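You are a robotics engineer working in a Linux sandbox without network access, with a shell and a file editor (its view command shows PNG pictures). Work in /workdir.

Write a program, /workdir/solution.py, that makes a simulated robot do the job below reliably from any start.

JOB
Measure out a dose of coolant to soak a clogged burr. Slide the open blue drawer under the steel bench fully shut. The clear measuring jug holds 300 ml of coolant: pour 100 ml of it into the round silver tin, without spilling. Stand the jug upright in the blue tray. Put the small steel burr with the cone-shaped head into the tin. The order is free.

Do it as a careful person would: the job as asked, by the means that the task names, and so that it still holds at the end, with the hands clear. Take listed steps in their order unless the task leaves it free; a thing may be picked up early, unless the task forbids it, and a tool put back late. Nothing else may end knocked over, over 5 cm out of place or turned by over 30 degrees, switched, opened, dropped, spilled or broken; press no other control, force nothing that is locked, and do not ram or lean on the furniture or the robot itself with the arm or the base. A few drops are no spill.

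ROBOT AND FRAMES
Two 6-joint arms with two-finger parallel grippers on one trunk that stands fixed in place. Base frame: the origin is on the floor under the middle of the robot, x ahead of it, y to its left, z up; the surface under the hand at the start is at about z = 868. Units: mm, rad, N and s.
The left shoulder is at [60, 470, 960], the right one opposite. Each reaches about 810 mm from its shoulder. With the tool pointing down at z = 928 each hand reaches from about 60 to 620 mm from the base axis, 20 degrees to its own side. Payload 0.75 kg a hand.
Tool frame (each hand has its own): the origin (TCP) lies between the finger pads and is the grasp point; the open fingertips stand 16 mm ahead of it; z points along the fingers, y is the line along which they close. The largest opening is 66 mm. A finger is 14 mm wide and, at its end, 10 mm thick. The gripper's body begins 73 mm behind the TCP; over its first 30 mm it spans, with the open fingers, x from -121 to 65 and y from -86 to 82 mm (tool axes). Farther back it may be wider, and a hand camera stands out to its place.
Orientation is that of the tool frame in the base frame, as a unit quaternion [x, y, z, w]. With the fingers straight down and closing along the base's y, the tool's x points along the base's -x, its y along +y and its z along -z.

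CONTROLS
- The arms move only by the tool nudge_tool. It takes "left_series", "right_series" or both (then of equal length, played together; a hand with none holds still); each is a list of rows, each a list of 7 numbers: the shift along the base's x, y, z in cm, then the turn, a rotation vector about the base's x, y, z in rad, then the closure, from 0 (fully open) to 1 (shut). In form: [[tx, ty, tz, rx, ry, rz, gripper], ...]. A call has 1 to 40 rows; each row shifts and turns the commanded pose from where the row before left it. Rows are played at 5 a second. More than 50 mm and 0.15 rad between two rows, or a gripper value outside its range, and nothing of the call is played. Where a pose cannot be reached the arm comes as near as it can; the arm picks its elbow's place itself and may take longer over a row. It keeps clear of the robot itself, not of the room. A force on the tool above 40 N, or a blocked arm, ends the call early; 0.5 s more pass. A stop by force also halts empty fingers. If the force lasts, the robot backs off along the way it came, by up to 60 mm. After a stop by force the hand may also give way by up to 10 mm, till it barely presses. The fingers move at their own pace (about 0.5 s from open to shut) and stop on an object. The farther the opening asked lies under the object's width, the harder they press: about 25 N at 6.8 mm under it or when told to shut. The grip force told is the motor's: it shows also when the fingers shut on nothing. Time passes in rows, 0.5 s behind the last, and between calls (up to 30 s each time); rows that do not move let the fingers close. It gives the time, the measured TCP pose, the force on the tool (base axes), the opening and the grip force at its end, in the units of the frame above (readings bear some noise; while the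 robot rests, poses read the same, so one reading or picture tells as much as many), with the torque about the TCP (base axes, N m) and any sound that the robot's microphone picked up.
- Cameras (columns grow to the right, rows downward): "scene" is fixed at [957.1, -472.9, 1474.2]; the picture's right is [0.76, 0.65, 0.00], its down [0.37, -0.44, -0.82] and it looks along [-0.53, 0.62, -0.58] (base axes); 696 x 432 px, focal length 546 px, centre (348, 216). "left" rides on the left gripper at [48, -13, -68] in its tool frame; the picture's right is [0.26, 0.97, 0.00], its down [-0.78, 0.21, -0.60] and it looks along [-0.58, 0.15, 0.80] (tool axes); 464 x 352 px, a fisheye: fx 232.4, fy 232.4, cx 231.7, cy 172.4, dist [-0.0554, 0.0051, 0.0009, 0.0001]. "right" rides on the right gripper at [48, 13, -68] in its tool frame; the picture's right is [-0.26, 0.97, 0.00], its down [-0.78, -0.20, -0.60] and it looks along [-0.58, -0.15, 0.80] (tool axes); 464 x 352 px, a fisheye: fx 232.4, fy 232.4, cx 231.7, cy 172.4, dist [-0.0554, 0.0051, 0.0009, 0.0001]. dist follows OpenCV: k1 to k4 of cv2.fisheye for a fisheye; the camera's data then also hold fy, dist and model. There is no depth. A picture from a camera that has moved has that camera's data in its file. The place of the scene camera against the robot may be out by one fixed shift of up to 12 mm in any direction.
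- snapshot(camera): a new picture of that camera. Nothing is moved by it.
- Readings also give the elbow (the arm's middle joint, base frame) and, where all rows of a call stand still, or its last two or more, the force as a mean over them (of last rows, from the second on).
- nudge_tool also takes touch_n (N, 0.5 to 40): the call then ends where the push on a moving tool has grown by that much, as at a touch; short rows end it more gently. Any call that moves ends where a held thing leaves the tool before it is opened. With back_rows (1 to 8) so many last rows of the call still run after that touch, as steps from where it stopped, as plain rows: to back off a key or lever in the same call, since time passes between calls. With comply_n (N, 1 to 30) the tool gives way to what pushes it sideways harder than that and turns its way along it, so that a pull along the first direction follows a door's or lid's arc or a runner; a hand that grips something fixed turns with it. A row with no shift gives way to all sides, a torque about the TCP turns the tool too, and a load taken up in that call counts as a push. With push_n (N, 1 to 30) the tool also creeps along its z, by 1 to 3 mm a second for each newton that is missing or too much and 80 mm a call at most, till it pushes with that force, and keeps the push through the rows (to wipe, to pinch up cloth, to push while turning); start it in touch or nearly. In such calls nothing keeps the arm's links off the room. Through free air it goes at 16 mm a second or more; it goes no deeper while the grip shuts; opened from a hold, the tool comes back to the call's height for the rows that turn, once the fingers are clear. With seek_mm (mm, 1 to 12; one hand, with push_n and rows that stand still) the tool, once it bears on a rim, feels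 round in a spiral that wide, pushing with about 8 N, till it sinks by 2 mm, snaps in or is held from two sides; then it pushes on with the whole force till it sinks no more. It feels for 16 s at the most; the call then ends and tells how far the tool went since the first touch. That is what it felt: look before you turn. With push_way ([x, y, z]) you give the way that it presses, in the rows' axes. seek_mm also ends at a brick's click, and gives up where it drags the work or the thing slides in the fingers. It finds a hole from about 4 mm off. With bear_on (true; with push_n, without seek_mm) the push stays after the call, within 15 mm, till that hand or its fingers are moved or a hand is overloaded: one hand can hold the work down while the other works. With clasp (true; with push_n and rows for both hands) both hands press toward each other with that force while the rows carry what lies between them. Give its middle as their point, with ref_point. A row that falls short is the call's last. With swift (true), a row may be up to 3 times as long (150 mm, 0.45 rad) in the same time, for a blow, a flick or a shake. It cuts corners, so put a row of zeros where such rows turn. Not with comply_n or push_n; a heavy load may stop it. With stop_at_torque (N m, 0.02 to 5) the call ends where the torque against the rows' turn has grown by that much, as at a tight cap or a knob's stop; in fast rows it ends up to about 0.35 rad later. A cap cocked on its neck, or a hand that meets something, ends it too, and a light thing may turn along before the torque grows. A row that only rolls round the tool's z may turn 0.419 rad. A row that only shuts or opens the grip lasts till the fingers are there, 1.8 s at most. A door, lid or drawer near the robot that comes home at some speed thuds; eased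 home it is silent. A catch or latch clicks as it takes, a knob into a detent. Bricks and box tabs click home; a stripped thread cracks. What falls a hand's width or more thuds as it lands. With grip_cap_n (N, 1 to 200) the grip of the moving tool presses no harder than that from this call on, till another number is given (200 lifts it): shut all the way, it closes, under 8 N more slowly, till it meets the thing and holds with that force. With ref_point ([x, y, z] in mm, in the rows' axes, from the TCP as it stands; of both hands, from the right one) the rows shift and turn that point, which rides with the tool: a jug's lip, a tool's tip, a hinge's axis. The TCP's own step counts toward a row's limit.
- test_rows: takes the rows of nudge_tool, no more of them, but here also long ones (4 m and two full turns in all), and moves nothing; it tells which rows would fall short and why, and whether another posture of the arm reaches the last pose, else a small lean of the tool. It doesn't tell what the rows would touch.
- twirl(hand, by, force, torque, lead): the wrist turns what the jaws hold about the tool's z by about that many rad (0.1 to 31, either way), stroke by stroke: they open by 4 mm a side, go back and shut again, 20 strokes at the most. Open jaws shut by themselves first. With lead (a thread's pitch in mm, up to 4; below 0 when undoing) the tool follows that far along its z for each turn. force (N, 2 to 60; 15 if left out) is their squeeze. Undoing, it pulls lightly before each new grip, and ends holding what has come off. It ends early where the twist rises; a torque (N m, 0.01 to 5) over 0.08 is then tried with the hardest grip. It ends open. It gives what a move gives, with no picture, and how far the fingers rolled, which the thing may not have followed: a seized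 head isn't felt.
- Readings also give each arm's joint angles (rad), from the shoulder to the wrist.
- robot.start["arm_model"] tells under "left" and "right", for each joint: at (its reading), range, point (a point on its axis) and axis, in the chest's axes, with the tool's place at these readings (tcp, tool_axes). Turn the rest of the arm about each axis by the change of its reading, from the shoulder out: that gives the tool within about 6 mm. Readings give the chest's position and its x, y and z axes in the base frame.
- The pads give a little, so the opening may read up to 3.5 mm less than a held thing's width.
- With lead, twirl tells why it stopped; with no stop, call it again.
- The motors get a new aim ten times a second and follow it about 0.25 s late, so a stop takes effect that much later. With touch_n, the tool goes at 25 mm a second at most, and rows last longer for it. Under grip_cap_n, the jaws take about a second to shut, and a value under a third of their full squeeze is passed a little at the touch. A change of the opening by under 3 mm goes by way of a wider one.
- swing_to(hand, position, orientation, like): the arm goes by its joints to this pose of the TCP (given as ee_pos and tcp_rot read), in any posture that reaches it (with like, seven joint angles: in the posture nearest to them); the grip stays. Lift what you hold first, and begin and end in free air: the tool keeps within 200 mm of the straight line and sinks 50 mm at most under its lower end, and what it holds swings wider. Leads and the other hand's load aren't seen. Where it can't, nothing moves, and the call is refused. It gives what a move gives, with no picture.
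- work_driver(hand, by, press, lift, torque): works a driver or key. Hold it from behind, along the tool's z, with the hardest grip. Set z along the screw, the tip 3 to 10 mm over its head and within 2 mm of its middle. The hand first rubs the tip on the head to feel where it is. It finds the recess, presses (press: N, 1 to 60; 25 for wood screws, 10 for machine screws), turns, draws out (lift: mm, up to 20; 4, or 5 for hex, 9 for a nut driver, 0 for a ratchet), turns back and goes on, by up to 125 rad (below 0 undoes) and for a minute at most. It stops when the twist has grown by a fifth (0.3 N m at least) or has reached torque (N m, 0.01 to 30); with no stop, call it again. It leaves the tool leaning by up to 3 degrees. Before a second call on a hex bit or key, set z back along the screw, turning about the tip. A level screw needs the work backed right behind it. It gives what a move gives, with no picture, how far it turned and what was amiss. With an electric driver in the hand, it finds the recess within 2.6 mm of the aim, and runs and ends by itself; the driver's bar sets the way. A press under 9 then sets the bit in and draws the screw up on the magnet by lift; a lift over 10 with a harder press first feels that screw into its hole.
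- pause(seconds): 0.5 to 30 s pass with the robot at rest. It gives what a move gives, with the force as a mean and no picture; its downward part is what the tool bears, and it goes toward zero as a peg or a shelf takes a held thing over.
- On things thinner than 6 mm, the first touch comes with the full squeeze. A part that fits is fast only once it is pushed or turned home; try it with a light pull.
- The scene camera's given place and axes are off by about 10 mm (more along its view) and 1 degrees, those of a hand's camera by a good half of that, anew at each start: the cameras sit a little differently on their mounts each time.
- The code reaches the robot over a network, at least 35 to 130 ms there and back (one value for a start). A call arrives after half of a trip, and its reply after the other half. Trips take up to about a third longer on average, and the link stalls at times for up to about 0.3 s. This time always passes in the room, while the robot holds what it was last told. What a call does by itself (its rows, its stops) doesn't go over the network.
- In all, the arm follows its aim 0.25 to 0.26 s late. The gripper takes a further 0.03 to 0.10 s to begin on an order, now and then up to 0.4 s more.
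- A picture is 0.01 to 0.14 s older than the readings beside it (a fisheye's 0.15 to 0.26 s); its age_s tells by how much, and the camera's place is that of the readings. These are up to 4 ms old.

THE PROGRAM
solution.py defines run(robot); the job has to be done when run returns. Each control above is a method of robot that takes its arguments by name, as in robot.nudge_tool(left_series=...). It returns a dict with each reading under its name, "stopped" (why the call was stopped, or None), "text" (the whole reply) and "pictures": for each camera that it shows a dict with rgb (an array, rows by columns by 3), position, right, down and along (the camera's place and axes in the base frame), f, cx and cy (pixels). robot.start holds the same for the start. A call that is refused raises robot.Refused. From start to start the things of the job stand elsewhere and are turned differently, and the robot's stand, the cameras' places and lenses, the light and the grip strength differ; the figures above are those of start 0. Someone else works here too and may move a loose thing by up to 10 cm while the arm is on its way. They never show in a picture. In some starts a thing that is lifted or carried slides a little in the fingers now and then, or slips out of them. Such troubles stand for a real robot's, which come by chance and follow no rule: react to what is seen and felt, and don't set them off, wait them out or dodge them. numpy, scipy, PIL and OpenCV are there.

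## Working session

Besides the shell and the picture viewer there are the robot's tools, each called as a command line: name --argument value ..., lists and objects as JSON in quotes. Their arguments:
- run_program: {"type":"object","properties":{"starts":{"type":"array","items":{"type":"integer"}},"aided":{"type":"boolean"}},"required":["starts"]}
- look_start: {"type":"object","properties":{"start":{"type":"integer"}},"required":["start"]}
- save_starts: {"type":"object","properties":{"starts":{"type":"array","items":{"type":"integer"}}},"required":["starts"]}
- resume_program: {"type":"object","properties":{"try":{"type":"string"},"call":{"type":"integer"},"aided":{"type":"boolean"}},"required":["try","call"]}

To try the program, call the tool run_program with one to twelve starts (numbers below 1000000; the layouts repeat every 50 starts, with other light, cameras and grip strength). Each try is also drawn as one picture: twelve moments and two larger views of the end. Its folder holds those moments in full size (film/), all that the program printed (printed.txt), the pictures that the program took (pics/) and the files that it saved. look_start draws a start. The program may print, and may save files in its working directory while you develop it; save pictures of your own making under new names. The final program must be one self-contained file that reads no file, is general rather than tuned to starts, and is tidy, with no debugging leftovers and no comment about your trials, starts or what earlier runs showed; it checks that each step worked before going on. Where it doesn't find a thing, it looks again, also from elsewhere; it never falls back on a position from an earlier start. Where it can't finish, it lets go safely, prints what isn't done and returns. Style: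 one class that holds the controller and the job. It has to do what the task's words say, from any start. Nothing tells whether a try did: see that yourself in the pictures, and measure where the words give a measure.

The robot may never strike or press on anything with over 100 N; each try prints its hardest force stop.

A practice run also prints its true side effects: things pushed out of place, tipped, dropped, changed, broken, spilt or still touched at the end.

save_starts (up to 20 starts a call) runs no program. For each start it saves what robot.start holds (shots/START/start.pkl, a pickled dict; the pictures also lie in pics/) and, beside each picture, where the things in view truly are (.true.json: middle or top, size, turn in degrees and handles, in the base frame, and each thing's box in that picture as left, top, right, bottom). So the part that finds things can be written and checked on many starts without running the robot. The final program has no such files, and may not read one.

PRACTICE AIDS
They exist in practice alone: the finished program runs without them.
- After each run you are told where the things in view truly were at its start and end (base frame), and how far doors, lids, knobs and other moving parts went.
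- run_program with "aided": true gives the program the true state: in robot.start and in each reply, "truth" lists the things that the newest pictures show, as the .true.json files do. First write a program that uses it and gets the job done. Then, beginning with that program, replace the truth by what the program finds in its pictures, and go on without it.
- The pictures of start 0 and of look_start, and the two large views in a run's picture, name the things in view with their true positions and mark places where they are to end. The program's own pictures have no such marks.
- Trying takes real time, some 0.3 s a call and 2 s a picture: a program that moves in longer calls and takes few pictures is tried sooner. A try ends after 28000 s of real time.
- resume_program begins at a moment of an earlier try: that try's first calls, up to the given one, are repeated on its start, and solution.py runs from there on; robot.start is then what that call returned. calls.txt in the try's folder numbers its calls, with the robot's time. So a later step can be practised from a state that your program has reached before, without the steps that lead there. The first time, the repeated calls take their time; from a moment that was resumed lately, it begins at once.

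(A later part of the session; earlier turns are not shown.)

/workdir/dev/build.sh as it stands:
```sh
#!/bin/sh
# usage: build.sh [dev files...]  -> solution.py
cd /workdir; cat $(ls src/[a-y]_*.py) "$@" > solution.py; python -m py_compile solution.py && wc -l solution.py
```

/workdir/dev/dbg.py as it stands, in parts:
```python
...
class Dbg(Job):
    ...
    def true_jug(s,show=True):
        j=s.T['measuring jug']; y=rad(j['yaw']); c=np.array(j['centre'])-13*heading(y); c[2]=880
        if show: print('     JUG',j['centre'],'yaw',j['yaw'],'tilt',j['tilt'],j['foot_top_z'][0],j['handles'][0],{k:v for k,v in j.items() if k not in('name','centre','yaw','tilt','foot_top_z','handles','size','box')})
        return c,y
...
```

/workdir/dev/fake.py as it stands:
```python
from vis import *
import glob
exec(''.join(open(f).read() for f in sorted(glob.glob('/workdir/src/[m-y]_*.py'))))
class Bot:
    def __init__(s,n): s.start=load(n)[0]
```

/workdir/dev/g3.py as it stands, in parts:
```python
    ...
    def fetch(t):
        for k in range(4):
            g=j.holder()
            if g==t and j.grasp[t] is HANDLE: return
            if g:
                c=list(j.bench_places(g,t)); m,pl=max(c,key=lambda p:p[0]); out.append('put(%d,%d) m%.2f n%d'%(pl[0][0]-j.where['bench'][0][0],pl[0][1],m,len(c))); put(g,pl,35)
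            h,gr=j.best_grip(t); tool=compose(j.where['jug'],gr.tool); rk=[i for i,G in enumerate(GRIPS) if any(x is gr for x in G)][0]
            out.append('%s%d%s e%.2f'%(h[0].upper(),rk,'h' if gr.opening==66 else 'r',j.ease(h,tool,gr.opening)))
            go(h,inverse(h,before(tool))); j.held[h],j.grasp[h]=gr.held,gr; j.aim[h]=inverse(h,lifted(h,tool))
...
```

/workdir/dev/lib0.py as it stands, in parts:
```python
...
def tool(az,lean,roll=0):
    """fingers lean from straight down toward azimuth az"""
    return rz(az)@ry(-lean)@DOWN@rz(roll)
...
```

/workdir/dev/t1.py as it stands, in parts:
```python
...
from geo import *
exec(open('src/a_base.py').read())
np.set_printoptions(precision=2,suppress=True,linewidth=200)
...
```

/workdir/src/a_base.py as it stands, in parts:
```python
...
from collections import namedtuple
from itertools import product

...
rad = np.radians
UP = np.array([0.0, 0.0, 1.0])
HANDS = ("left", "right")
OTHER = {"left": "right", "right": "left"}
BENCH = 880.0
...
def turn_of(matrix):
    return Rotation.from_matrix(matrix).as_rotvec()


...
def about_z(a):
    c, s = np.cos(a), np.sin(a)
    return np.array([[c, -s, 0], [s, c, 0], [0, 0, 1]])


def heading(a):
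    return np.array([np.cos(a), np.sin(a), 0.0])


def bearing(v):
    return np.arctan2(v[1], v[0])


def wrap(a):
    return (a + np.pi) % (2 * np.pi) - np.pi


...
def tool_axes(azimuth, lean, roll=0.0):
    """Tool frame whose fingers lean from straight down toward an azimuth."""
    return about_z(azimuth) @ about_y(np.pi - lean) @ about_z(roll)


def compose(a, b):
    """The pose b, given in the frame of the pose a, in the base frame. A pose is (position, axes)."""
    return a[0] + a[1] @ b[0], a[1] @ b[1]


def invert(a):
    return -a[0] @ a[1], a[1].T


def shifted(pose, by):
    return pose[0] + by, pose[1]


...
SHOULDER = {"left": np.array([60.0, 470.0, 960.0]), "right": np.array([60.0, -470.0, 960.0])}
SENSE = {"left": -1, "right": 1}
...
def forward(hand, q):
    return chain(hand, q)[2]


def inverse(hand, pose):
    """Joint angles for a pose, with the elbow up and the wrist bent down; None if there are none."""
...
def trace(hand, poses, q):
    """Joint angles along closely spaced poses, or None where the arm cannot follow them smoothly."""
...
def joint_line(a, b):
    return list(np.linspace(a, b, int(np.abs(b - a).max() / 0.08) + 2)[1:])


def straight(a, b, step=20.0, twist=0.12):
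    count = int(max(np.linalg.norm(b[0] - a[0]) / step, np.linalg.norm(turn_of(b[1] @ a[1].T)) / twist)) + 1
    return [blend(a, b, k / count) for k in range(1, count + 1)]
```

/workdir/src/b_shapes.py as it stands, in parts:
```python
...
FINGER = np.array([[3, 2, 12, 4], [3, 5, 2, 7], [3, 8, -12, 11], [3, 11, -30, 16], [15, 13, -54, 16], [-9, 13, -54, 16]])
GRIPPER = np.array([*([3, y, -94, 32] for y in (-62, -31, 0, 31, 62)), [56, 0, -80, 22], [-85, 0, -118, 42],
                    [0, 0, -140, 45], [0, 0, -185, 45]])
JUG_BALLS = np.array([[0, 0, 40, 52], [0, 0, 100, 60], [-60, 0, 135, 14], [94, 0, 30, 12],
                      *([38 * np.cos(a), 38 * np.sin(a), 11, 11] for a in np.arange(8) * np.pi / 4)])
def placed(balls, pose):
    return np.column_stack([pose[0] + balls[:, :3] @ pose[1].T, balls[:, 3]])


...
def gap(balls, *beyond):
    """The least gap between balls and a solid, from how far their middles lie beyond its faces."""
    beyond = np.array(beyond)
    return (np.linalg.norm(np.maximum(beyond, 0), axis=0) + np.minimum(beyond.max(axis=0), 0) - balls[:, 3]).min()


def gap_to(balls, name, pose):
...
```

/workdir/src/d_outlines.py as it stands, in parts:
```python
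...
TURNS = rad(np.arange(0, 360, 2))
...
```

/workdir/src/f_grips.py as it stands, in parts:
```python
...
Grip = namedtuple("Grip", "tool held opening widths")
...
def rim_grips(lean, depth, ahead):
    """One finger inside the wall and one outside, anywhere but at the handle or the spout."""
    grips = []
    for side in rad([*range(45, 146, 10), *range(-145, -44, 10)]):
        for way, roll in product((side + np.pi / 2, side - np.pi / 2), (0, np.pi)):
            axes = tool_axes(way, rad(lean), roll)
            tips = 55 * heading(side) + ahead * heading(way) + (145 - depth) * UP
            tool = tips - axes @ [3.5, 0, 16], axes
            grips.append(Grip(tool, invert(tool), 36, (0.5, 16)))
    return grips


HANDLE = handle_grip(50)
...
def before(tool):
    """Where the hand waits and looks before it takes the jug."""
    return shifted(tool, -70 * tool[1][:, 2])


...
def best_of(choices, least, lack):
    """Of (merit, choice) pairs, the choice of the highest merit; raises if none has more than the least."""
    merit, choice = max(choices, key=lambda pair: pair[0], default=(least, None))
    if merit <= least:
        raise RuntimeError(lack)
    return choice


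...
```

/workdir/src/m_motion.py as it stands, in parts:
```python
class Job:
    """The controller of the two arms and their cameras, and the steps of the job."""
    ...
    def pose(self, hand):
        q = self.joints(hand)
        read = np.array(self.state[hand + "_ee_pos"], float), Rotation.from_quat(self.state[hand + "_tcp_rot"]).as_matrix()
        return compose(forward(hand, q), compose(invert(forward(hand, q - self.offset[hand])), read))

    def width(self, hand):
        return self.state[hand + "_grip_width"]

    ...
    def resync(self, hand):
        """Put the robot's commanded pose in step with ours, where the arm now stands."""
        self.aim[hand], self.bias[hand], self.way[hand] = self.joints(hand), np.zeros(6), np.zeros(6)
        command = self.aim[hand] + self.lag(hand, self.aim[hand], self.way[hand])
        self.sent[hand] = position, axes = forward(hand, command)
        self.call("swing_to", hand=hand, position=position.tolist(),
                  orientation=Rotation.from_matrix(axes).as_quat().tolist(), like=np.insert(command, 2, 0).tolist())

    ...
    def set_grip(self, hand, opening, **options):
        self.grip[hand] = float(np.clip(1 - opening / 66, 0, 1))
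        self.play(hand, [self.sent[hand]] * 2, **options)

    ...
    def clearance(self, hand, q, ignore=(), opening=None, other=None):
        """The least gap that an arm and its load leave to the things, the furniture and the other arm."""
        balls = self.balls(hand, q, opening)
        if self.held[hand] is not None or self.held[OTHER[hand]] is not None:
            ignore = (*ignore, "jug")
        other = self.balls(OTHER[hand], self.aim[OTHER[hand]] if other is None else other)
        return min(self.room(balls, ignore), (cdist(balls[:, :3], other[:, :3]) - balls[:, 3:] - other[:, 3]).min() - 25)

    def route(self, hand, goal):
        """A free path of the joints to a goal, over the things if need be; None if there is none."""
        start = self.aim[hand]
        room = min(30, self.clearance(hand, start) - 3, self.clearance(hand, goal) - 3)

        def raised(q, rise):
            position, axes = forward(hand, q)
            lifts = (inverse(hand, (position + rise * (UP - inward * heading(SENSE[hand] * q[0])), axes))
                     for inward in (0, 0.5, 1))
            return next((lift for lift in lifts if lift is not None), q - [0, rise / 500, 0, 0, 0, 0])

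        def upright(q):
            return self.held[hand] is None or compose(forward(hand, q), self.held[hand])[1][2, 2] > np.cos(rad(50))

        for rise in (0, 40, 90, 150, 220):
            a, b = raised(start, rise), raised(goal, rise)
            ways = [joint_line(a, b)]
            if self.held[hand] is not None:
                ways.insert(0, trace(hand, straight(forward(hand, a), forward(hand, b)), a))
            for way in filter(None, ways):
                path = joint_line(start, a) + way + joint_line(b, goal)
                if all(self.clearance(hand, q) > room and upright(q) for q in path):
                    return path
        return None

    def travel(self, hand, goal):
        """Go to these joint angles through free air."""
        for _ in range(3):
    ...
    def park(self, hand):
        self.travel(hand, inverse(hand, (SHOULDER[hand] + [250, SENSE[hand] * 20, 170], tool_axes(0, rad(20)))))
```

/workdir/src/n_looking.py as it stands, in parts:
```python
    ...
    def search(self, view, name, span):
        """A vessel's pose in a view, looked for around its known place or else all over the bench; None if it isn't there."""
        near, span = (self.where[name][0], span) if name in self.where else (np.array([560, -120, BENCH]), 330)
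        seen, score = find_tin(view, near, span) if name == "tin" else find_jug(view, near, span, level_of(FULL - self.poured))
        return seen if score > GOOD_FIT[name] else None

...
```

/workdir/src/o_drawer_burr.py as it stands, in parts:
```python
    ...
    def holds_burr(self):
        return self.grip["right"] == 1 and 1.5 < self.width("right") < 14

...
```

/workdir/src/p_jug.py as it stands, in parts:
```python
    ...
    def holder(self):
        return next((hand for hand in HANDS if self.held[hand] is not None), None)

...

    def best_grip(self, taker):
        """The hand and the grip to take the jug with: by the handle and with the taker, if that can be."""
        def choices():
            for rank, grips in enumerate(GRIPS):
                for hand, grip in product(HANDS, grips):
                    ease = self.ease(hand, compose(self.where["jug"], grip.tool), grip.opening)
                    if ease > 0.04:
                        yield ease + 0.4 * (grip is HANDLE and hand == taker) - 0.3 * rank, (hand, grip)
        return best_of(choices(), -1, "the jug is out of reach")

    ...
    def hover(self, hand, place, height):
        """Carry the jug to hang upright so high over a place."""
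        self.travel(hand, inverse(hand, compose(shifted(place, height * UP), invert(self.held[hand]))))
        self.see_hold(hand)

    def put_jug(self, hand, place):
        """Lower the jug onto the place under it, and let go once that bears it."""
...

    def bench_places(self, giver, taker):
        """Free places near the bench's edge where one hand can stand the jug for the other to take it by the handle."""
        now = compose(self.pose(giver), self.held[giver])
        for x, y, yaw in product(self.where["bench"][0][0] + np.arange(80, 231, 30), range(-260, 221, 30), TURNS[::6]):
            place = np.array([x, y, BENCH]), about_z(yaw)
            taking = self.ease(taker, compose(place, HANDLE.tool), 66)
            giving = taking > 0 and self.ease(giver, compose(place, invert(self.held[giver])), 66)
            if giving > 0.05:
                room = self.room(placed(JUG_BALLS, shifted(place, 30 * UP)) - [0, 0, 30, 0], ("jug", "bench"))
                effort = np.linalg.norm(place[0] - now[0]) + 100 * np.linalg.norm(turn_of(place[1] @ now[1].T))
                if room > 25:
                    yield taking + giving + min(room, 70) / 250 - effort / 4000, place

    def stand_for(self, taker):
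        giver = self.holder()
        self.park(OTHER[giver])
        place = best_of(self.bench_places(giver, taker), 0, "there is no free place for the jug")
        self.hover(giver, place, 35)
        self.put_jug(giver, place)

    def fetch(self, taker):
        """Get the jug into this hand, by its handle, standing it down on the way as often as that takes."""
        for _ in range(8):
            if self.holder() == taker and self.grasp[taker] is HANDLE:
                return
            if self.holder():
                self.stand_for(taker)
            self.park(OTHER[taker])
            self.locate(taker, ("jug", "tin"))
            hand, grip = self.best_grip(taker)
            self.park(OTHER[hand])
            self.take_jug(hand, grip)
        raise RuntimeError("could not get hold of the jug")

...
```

```bash
cd /workdir; cat > dev/ed.py <<'E'
def sub(p,a,b):
    p='/workdir/src/'+p; s=open(p).read(); assert s.count(a)==1,(p,a,s.count(a)); open(p,'w').write(s.replace(a,b))
def redef(p,name,new,indent='    '):
    """replace the def `name` (up to next def / comment rule at the same indent) by new text"""
    import re
    p='/workdir/src/'+p; s=open(p).read()
    m=re.search(r'^%sdef %s\(.*?(?=^\n+%s(def |# ---|[A-Z])|\Z)'%(indent,name,indent),s,re.S|re.M); assert m,name
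    open(p,'w').write(s[:m.start()]+new.lstrip('\n')+s[m.end():])
E
cd dev; python - <<'E'
from ed import *
redef('m_motion.py','route','''
    def route(self, hand, goal):
        """A free path of the joints to a goal, over the things if need be; None if there is none."""
        start = self.aim[hand]
        room = min(30, self.clearance(hand, start) - 4, self.clearance(hand, goal) - 4)

        def upright(q):
            return self.held[hand] is None or compose(forward(hand, q), self.held[hand])[1][2, 2] > np.cos(rad(48))

        def free(path):
            return path is not None and all(upright(q) and self.clearance(hand, q) > room for q in path)

        def raised(q, rise):
            (position, axes), outward = forward(hand, q), heading(SENSE[hand] * q[0])
            lifts = [inverse(hand, (position + rise * way, axes))
                     for way in (UP, UP - outward / 2, UP - outward, UP / 2 - axes[:, 2])]
            lifts.append(q - [0, rise / 500, 0, 0, 0, 0])
            return next((lift for lift in lifts if lift is not None and free(joint_line(q, lift))), q)

        for rise in (0, 40, 90, 150, 220):
            a, b = raised(start, rise), raised(goal, rise)
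            level = trace(hand, straight(forward(hand, a), forward(hand, b)), a) if self.held[hand] is not None else None
            for way in (level, joint_line(a, b)):
                if free(way):
                    return joint_line(start, a) + way + joint_line(b, goal)
        return None
''')
sub('f_grips.py','''        for way, roll in product((side + np.pi / 2, side - np.pi / 2), (0, np.pi)):
            axes = tool_axes(way, rad(lean), roll)''','''        for way in (side + np.pi / 2, side - np.pi / 2):
            axes = tool_axes(way, rad(lean))''')
sub('f_grips.py','-70 * tool[1][:, 2]','-80 * tool[1][:, 2]')
redef('p_jug.py','best_grip','''
    def bench_places(self, taker):
        """Free places near the bench's edge, the best first for this hand to take the jug by its handle there."""
        places = []
        for x, y in product(self.where["bench"][0][0] + np.arange(80, 231, 30), range(-260, 221, 30)):
            spot = np.array([x, y, BENCH])
            toward = SHOULDER[taker] - spot
            for yaw in TURNS[::6] if np.linalg.norm(toward) < 700 else ():
                place = spot, about_z(yaw)
                room = self.room(placed(JUG_BALLS, shifted(place, 30 * UP)) + [0, 0, -30, 0], ("jug", "bench"))
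                if room > 25:
                    ease = self.ease(taker, compose(place, HANDLE.tool), 66)
                    merit = ease if ease > 0.08 else -0.3
                    places.append((merit + min(room, 70) / 250 - abs(wrap(yaw - bearing(toward))) / 10, place))
        return sorted(places, key=lambda pair: -pair[0])

    def places_for(self, giver, held, places, count):
        """The first so many of these places at which a hand can stand the jug, held so, with their merits."""
        eases = ((merit, self.ease(giver, compose(place, invert(held)), 66), place) for merit, place in places)
        return islice(((merit + ease, place) for merit, ease, place in eases if ease > 0.08), count)

    def best_grip(self, taker):
        """The hand and the grip to take the jug with: the taker's at the handle, or one that brings it there."""
        def ease(hand, grip):
            return self.ease(hand, compose(self.where["jug"], grip.tool), grip.opening)

        if ease(taker, HANDLE) > 0.06:
            return taker, HANDLE
        places = self.bench_places(taker)
        return best_of(((ease(hand, grip) + merit / 2 - 0.2 * rank, (hand, grip))
                        for rank, grips in enumerate(GRIPS) for hand, grip in product(HANDS, grips) if ease(hand, grip) > 0.04
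                        for merit, _ in self.places_for(hand, grip.held, places, 1)), -9, "the jug is out of reach")
''')
s=open('/workdir/src/p_jug.py').read()
i=s.index('    def bench_places(self, giver, taker)'); k=s.index('    def fetch(')
s=s[:i]+'''    def stand_for(self, taker):
        """Stand the jug on the bench where this hand can take it by the handle, or nearer to that."""
        giver = self.holder()
        self.park(OTHER[giver])
        now = compose(self.pose(giver), self.held[giver])[0]
        places = self.places_for(giver, self.held[giver], self.bench_places(taker), 150)
        place = best_of(((merit - np.linalg.norm(place[0] - now) / 4000, place) for merit, place in places), -9,
                        "there is no free place for the jug")
        self.hover(giver, place, 35)
        self.put_jug(giver, place)

'''+s[k:]
open('/workdir/src/p_jug.py','w').write(s)
sub('a_base.py','from itertools import product','from itertools import islice, product')
s=open('g3.py').read()
s=s.replace("c=list(j.bench_places(g,t));","now=compose(j.pose(g),j.held[g])[0]; c=[(m-np.linalg.norm(p[0]-now)/4000,p) for m,p in j.places_for(g,j.held[g],j.bench_places(t),150)];")
open('g3.py','w').write(s)
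E
python - <<'E'
from vis import *
for k,G in enumerate(GRIPS):
    print(k,[ (round(gap_to(placed(GRIPPER,g.tool),'jug',(np.zeros(3),np.eye(3)))), round(min(gap(placed(np.vstack([FINGER+[0,g.opening/2,0,0],(FINGER+[0,g.opening/2,0,0])*[1,-1,1,1]]),g.tool),*[np.abs(placed(np.vstack([FINGER+[0,g.opening/2,0,0],(FINGER+[0,g.opening/2,0,0])*[1,-1,1,1]]),g.tool)[:,i]-c)-h for i,c,h in ((0,80,21),(1,0,12),(2,80,58))]),99))) for g in G[:24]])
E
python g3.py
```

```text
0 [(2, 16)]
1 [(-21, 12), (9, 9), (-24, 13), (9, 11), (-15, 14), (9, 15), (0, 16), (9, 22), (9, 20), (9, 29), (9, 25), (9, 37), (9, 31), (3, 45), (9, 37), (-5, 52), (9, 42), (-5, 57), (9, 48), (-5, 62), (9, 54), (-1, 65), (-1, 65), (9, 54)]
2 [(13, 16), (-14, 9), (14, 14), (-23, 8), (14, 16), (-19, 8), (14, 21), (-2, 10), (14, 28), (14, 13), (14, 35), (14, 18), (14, 42), (14, 25), (6, 50), (14, 32), (2, 57), (14, 39), (3, 62), (14, 46), (3, 67), (14, 53), (9, 70), (9, 70)]
3 [(14, 16), (-14, 8), (12, 14), (-22, 7), (12, 17), (-19, 7), (12, 22), (-2, 8), (11, 28), (11, 11), (11, 35), (11, 17), (11, 43), (11, 23), (7, 50), (12, 31), (3, 57), (12, 38), (4, 63), (12, 45), (3, 68), (12, 53), (9, 71), (9, 71)]
0 R0h e0.23 | POUR 74/16 m0.57 | put(110,10) m0.73 n150 | L0h e0.30 | TRAY l [0. 0.] m0.70 3s
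1 R1r e0.30 | put(170,-140) m0.75 n150 | R0h e0.30 | POUR 75/0 m0.72 | put(110,-80) m0.74 n78 | L0h e0.30 | TRAY l [0. 0.] m0.70 5s
2 L0h e0.30 | put(80,40) m0.80 n150 | R0h e0.30 | POUR 75/4 m0.68 | put(110,-50) m0.74 n150 | L0h e0.30 | TRAY l [0. 0.] m0.70 6s
3 R1r e0.30 | put(140,-140) m0.82 n150 | R0h e0.30 | POUR 75/4 m0.68 | put(80,-50) m0.72 n144 | L0h e0.30 | TRAY l [0. 0.] m0.70 4s
4 R0h e0.26 | POUR 75/0 m0.72 | put(80,-110) m0.75 n124 | L0h e0.30 | TRAY l [0. 0.] m0.70 3s
5 R0h e0.30 | POUR 75/0 m0.72 | put(80,-50) m0.71 n45 | L0h e0.30 | TRAY l [0. 0.] m0.70 2s
6 R2r e0.12 | put(170,-260) m0.68 n150 | R0h e0.30 | POUR 75/12 m0.61 | put(110,70) m0.70 n90 | L0h e0.30 | TRAY l [0. 0.] m0.70 4s
7 R0h e0.30 | POUR 75/0 m0.72 | put(110,-50) m0.74 n107 | L0h e0.30 | TRAY l [0. 0.] m0.70 3s
8 R1r e0.30 | put(80,-20) m0.82 n139 | R0h e0.30 | POUR 75/8 m0.65 | put(80,-50) m0.74 n150 | L0h e0.30 | TRAY l [0. 0.] m0.70 5s
9 R2r e0.24 | put(80,-170) m0.49 n150 | R0h e0.20 | POUR 74/16 m0.57 | put(80,-50) m0.74 n95 | L0h e0.30 | TRAY l [0. 0.] m0.70 5s
10 R2r e0.21 | put(110,-260) m0.72 n150 | R0h e0.30 | POUR 75/4 m0.68 | put(80,70) m0.71 n150 | L0h e0.30 | TRAY l [0. 0.] m0.70 6s
11 R1r e0.30 | put(80,-140) m0.59 n150 | R0h e0.30 | POUR 75/4 m0.68 | put(80,-50) m0.73 n106 | L0h e0.30 | TRAY l [0. 0.] m0.70 8s
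12 R0h e0.30 | POUR 75/8 m0.64 | put(110,-50) m0.75 n128 | L0h e0.30 | TRAY l [0. 0.] m0.70 3s
13 R3r e0.28 | put(110,-80) m0.08 n150 | R1r e0.30 | put(80,-80) m0.83 n118 | R0h e0.30 | POUR 75/16 m0.57 | put(80,-20) m0.71 n71 | L0h e0.30 | TRAY l [0. 0.] m0.70 5s
14 L0h e0.30 | put(80,-20) m0.79 n150 | R0h e0.30 | POUR 74/4 m0.68 | put(80,-110) m0.74 n150 | L0h e0.30 | TRAY l [0. 0.] m0.70 9s
15 R0h e0.30 | POUR 75/0 m0.72 | put(110,-50) m0.74 n95 | L0h e0.30 | TRAY l [0. 0.] m0.70 3s
16 R1r e0.30 | put(140,-260) m0.72 n150 | R0h e0.30 | POUR 75/0 m0.72 | put(170,-20) m0.75 n144 | L0h e0.30 | TRAY l [0. 0.] m0.70 7s
17 L0h e0.22 | put(140,-20) m0.81 n150 | R0h e0.30 | POUR 75/0 m0.72 | put(170,-50) m0.74 n150 | L0h e0.30 | TRAY l [0. 0.] m0.70 7s
18 L0h e0.30 | put(140,70) m0.82 n150 | R0h e0.30 | POUR 75/4 m0.68 | put(80,-110) m0.73 n150 | L0h e0.30 | TRAY l [0. 0.] m0.70 8s
19 R3r e0.18 | put(230,-260) m0.78 n150 | R0h e0.30 | POUR 75/12 m0.61 | put(80,40) m0.71 n115 | L0h e0.30 | TRAY l [0. 0.] m0.70 6s
20 R0h e0.29 | POUR 74/8 m0.65 | put(80,-50) m0.74 n84 | L0h e0.30 | TRAY l [0. 0.] m0.70 4s
21 R0h e0.30 | POUR 74/0 m0.72 | put(170,-20) m0.74 n72 | L0h e0.30 | TRAY l [0. 0.] m0.70 4s
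22 L0h e0.30 | put(110,10) m0.81 n150 | R0h e0.30 | POUR 75/0 m0.72 | put(80,-50) m0.74 n150 | L0h e0.30 | TRAY l [0. 0.] m0.70 6s
23 R0h e0.30 | POUR 75/8 m0.65 | put(110,-50) m0.74 n150 | L0h e0.30 | TRAY l [0. 0.] m0.70 5s
24 R2r e0.10 | put(80,10) m0.80 n150 | R0h e0.30 | POUR 75/4 m0.68 | put(80,-50) m0.75 n123 | L0h e0.30 | TRAY l [22.  0.] m0.68 5s
25 R0h e0.30 | POUR 75/4 m0.68 | put(80,-50) m0.74 n74 | L0h e0.30 | TRAY l [0. 0.] m0.70 4s
26 L0h e0.21 | put(140,-20) m0.79 n139 | R0h e0.30 | POUR 75/8 m0.65 | put(80,-50) m0.75 n79 | L0h e0.30 | TRAY l [0. 0.] m0.70 6s
27 R1r e0.30 | put(110,-140) m0.83 n150 | R0h e0.30 | POUR 75/0 m0.69 | put(80,-110) m0.73 n88 | L0h e0.30 | TRAY l [0. 0.] m0.70 8s
28 R0h e0.30 | POUR 75/16 m0.57 | put(80,-50) m0.74 n64 | L0h e0.30 | TRAY l [0. 0.] m0.70 3s
29 L0h e0.29 | put(80,-50) m0.79 n150 | R0h e0.30 | POUR 75/16 m0.56 | put(80,-50) m0.74 n83 | L0h e0.30 | TRAY l [0. 0.] m0.70 6s
30 L0h e0.20 | put(140,70) m0.80 n150 | R0h e0.30 | POUR 70/8 m0.62 | put(80,-110) m0.76 n150 | L0h e0.30 | TRAY l [0. 0.] m0.70 8s
31 L1r e0.30 | put(80,40) m0.79 n150 | R0h e0.30 | POUR 75/8 m0.65 | put(80,-50) m0.74 n150 | L0h e0.30 | TRAY l [0. 0.] m0.70 7s
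32 R0h e0.30 | POUR 75/16 m0.57 | put(80,-50) m0.72 n88 | L0h e0.30 | TRAY l [0. 0.] m0.70 4s
33 R0h e0.30 | POUR 75/0 m0.70 | put(80,-50) m0.73 n50 | L0h e0.30 | TRAY l [0. 0.] m0.70 4s
34 R1r e0.30 | put(80,-140) m0.77 n150 | R0h e0.30 | POUR 74/0 m0.72 | put(80,-110) m0.75 n150 | L0h e0.30 | TRAY l [0. 0.] m0.70 10s
35 R0h e0.30 | POUR 75/0 m0.72 | put(110,-80) m0.74 n94 | L0h e0.30 | TRAY l [0. 0.] m0.70 4s
36 R2h e0.16 | put(230,-110) m0.83 n150 | R0h e0.30 | POUR 74/0 m0.69 | put(80,-50) m0.74 n89 | L0h e0.30 | TRAY l [0. 0.] m0.70 6s
37 R0h e0.22 | POUR 75/0 m0.72 | put(110,-50) m0.75 n150 | L0h e0.30 | TRAY l [0. 0.] m0.70 4s
38 L1r e0.30 | put(80,10) m0.77 n150 | R0h e0.30 | POUR 74/4 m0.68 | put(80,-110) m0.75 n150 | L0h e0.30 | TRAY l [0. 0.] m0.70 8s
39 L0h e0.16 | put(80,-20) m0.80 n150 | R0h e0.30 | POUR 74/4 m0.68 | put(80,-110) m0.74 n150 | L0h e0.30 | TRAY l [0. 0.] m0.70 9s
```

```bash
cd /workdir/dev; python - <<'E'
from ed import *
sub('f_grips.py','''            grips.append(Grip(tool, invert(tool), 36, (0.5, 16)))''','''            if gap_to(placed(GRIPPER, tool), "jug", (np.zeros(3), np.eye(3))) > -6:
                grips.append(Grip(tool, invert(tool), 36, (0.5, 16)))''')
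E
cd ..; cat > src/r_job.py <<'E'

    # ------------------------------------------------------------ the whole job

    def let_go(self):
        """Stand the jug down if it is held, open the fingers and take both hands out of the way."""
        if self.holder():
            self.stand_for(self.holder())
        for hand in HANDS:
            if hand != "right" or not self.holds_burr():
                self.set_grip(hand, 66)
            self.park(hand)

    def attempt(self, task, step, times=3):
        """Try a step till it has worked; tell whether it has."""
        for _ in range(times):
            try:
                step()
                return True
            except (RuntimeError, self.robot.Refused) as trouble:
                print(f"Trouble in trying to {task}: {trouble}")
                for hand in HANDS:
                    self.resync(hand)
        return False

    def work(self):
        steps = {"find the things": self.survey, "shut the drawer": self.shut_drawer,
                 "put the burr into the tin": self.put_burr, "pour the dose": self.pour_dose,
                 "stand the jug in the tray": self.stow_jug, "clear the hands": self.let_go}
        undone = [task for task, step in steps.items() if not self.attempt(task, step)]
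        print("Not done: " + "; ".join(undone) if undone else f"Done; the tin holds about {self.poured:.0f} ml.")
E
cat > src/z_run.py <<'E'


def run(robot):
    Job(robot).work()
E
cat > dev/p5.py <<'E'
def terr(d,tag):
    try:
        J,y=d.true_jug(False); N=np.array(d.T['offcut tin']['centre'])-25*UP; r=d.T['raw tray']; w=d.where
        d.say(tag,'jug',w['jug'][0]-J,'%.0f'%np.degrees(wrap(bearing(w['jug'][1][:,0])-y)),'tin',w['tin'][0]-N,'tray',(w['tray'][0]-r['top'])[:2],'%.0f'%np.degrees(wrap(2*bearing(w['tray'][1][:,0])-2*rad(r['yaw']))/2),'off',np.degrees(d.offset['left']),np.degrees(d.offset['right']))
    except KeyError as e: d.say(tag,'off',np.degrees(d.offset['left']),np.degrees(d.offset['right']),{k:v[0].round() for k,v in d.where.items()})
def fmt(a):
    if isinstance(a,Grip): return 'grip%s'%[(i,k) for i,G in enumerate(GRIPS) for k,g in enumerate(G) if g is a]
    if isinstance(a,tuple) and len(a)==2 and isinstance(a[1],np.ndarray) and a[1].shape==(3,3): return '(%s yaw%.0f tilt%.1f)'%(a[0].round(),np.degrees(bearing(a[1][:,0])),np.degrees(np.arccos(np.clip(a[1][2,2],-1,1))))
    if isinstance(a,(tuple,list)): return '['+','.join(fmt(x) for x in a)+']'
    if isinstance(a,dict): return 'view'
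    if isinstance(a,(float,np.floating)): return '%.2f'%a
    return str(a)
def experiment(d):
    out=open('trace.txt','w')
    def say(*a): print('%3d %5.1f'%(d.ncall,d.state['time']),*a,file=out,flush=True)
    d.say=say
    def tj():
        j=d.T.get('measuring jug'); return '' if not j else 'TRUE jug %s yaw %s tilt %s foot %s'%(j['centre'],j['yaw'],j['tilt'],j['foot_top_z'][0])
    def hook(name,after=None,pre=False):
        f=getattr(d,name)
        def g(*a,**k):
            if pre: say('>',name,fmt(a)); d.tag=name
            r=f(*a,**k); say('<',name,fmt(a) if not pre else '','->',fmt(r),after(*a) if after else ''); return r
        setattr(d,name,g)
    def st(h,*a):
        p,R=d.pose(h); pc,Rc=forward(h,d.aim[h]); return f"p={p.round()} e={(p-pc).round()} r={np.degrees(turn_of(R@Rc.T))} w={d.width(h)} F={d.state[h+'_force']}"
    def hold(h,*a):
        if d.held[h] is None: return tj()
        rel=compose(d.held[h],d.grasp[h].tool); j=compose(d.pose(h),d.held[h])
        return f"tool-in-jug d={invert(d.held[h])[0]-invert(d.grasp[h].held)[0]} r={np.degrees(turn_of(d.held[h][1].T@d.grasp[h].held[1]))} est centre {compose(j,(np.array([13,0,72.5]),np.eye(3)))[0].round()} {fmt(j)} w={d.width(h)} "+tj()
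    for n in ('shut_drawer','put_burr','pour_dose','stow_jug','let_go','take_burr','drop_burr','push_drawer','trickle','stand_for'): hook(n,pre=True)
    hook('survey',lambda:terr(d,'survey'),True); hook('locate',lambda *a:terr(d,'locate')); hook('locate_tray',lambda *a:terr(d,'tray'))
    hook('take_jug',hold,True); hook('put_jug',hold,True); hook('see_hold',hold); hook('release',st)
    hook('move',st); hook('set_grip',st); hook('bear',st); hook('gauge',lambda *a:hold('right'))
    for n in ('see_drawer','burr_in','burr_lies_in_tin','best_grip','fit_jug','spot','jug_in_tray'): hook(n)
    d.work()
    tr=open('trace.txt').read().split('\n'); print(len(tr),'trace lines; calls',d.ncall,'pics',len(d.log))
E
dev/build.sh dev/dbg.py dev/p5.py
```

```text
1457 solution.py
```

run_program --starts '[7,8]' --aided true

```text
start 7: the program ran to its end; ended at 404 s after 267 calls; force stops 1, the hardest at 40 N; side effects: none; picture: runs/014_start7/film.png
truly, at the start (base frame, mm): left bench drawer middle [441.0, 200.0, 780.0], slid to 60.0 (shut 0.0, open 360.0); measuring jug middle [564.0, -36.0, 952.0], turned -167.0 degrees; offcut tin middle [492.0, -226.0, 905.0], turned -5.0 degrees; raw tray top [584.0, 293.0, 884.0], turned -86.0 degrees; cone burr middle [463.0, -300.0, 885.0], turned -90.0 degrees; hex key middle [390.0, 70.0, 751.0], turned -90.0 degrees; blue parts tray middle [584.0, 293.0, 900.0], turned -86.0 degrees
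truly, at the end (base frame, mm): left bench drawer middle [501.0, 200.0, 780.0], slid to 0.0 (shut 0.0, open 360.0); measuring jug middle [591.0, 291.0, 956.0], turned 96.0 degrees; offcut tin middle [493.0, -226.0, 905.0], turned -4.0 degrees; raw tray top [584.0, 293.0, 884.0], turned -87.0 degrees; blue parts tray middle [584.0, 293.0, 900.0], turned -87.0 degrees; plug gauge middle [670.0, -475.0, 887.0], turned -70.0 degrees
truly, parts that move: left bench drawer slides from 0 (shut) to 360 (open) mm: 60 at the start, -0 to 60 on the way, 0 at the end; right bench drawer slides from 0 (shut) to 360 (open) mm: 0 at the start, 0 to 0 on the way, 0 at the end; near spindle switch turns from 0 (shut) to 80 (open) degrees: 0 at the start, 0 to 0 on the way, 0 at the end; bleed button slides from 0 (shut) to 4 (open) mm: -0 at the start, -0 to -0 on the way, -0 at the end; main air valve turns from 0 (shut) to 90 (open) degrees: 0 at the start, 0 to 0 on the way, 0 at the end; pressure knob turns from 0 (shut) to 160 (open) degrees: 120 at the start, 120 to 120 on the way, 120 at the end
STOPPED 31 nudge_tool stopped in row 3 (left hand): the force on the tool changed by as much as was asked; the commanded pose now lies on the row's line, as far along as the tool got
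STOPPED 43 nudge_tool stopped in row 38 (left hand): the force on the tool changed by as much as was asked; the commanded pose now lies on the row's line, as far along as the tool got
TEXT 43 ['heard: thud']
STOPPED 45 nudge_tool stopped in row 6 (left hand): the force on the tool changed by as much as was asked; the commanded pose now lies on the row's line, as far along as the tool got
STOPPED 63 nudge_tool stopped in row 1 (right hand): the force on the tool passed its limit at 40 N (the readings are from after the stop); the commanded pose is now the measured one
Trouble in trying to stand the jug in the tray: could not make out the tray
Trouble in trying to stand the jug in the tray: could not make out the tray
Trouble in trying to stand the jug in the tray: could not make out the tray
Not done: stand the jug in the tray
182 trace lines; calls 267 pics 85

start 8: the program ran to its end; ended at 442 s after 258 calls; force stops 17, the hardest at 40 N; side effects: none; picture: runs/014_start8/film.png
truly, at the start (base frame, mm): left bench drawer middle [491.0, 200.0, 780.0], slid to 60.0 (shut 0.0, open 360.0); measuring jug middle [539.0, -49.0, 952.0], turned -15.0 degrees; offcut tin middle [539.0, -221.0, 905.0], turned 81.0 degrees; raw tray top [688.0, 347.0, 884.0], turned -174.0 degrees; cone burr middle [513.0, -300.0, 885.0], turned -90.0 degrees; hex key middle [440.0, 70.0, 751.0], turned -90.0 degrees
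truly, at the end (base frame, mm): left bench drawer middle [551.0, 200.0, 780.0], slid to -0.0 (shut 0.0, open 360.0); measuring jug middle [679.0, 342.0, 956.0], turned -161.0 degrees; offcut tin middle [540.0, -221.0, 905.0], turned 82.0 degrees; cone burr middle [542.0, -221.0, 889.0], turned -83.0 degrees
truly, parts that move: left bench drawer slides from 0 (shut) to 360 (open) mm: 60 at the start, -0 to 60 on the way, -0 at the end; right bench drawer slides from 0 (shut) to 360 (open) mm: 0 at the start, 0 to 0 on the way, 0 at the end; bleed button slides from 0 (shut) to 4 (open) mm: -0 at the start, -0 to -0 on the way, -0 at the end; main air valve turns from 0 (shut) to 90 (open) degrees: 0 at the start, 0 to 0 on the way, 0 at the end; pressure knob turns from 0 (shut) to 160 (open) degrees: 120 at the start, 120 to 120 on the way, 120 at the end
 now the measured one
STOPPED 151 nudge_tool stopped in row 5 (right hand): the force on the tool passed its limit at 40 N (the readings are from after the stop); the commanded pose is now the measured one
STOPPED 153 nudge_tool stopped in row 4 (right hand): the force on the tool passed its limit at 40 N (the readings are from after the stop); the commanded pose is now the measured one
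STOPPED 156 nudge_tool stopped in row 9 (right hand): the force on the tool passed its limit at 40 N (the readings are from after the stop); the commanded pose is now the measured one
STOPPED 158 nudge_tool stopped in row 4 (right hand): the force on the tool passed its limit at 40 N (the readings are from after the stop); the commanded pose is now the measured one
STOPPED 160 nudge_tool stopped in row 4 (right hand): the force on the tool passed its limit at 40 N (the readings are from after the stop); the commanded pose is now the measured one
Trouble in trying to pour the dose: the right arm found no free way
STOPPED 164 nudge_tool stopped in row 3 (right hand): the force on the tool passed its limit at 40 N (the readings are from after the stop); the commanded pose is now the measured one
STOPPED 166 nudge_tool stopped in row 9 (right hand): the force on the tool passed its limit at 40 N (the readings are from after the stop); the commanded pose is now the measured one
STOPPED 168 nudge_tool stopped in row 3 (right hand): the force on the tool passed its limit at 40 N (the readings are from after the stop); the commanded pose is now the measured one
Trouble in trying to pour the dose: the right arm found no free way
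STOPPED 173 nudge_tool stopped in row 3 (right hand): the force on the tool passed its limit at 40 N (the readings are from after the stop); the commanded pose is now the measured one
STOPPED 175 nudge_tool stopped in row 4 (right hand): the force on the tool passed its limit at 40 N (the readings are from after the stop); the commanded pose is now the measured one
STOPPED 177 nudge_tool stopped in row 4 (right hand): the force on the tool passed its limit at 40 N (the readings are from after the stop); the commanded pose is now the measured one
Trouble in trying to stand the jug in the tray: the right arm found no free way
Trouble in trying to stand the jug in the tray: could not make out the tray
Trouble in trying to stand the jug in the tray: could not make out the tray
Not done: pour the dose; stand the jug in the tray
186 trace lines; calls 258 pics 51
```

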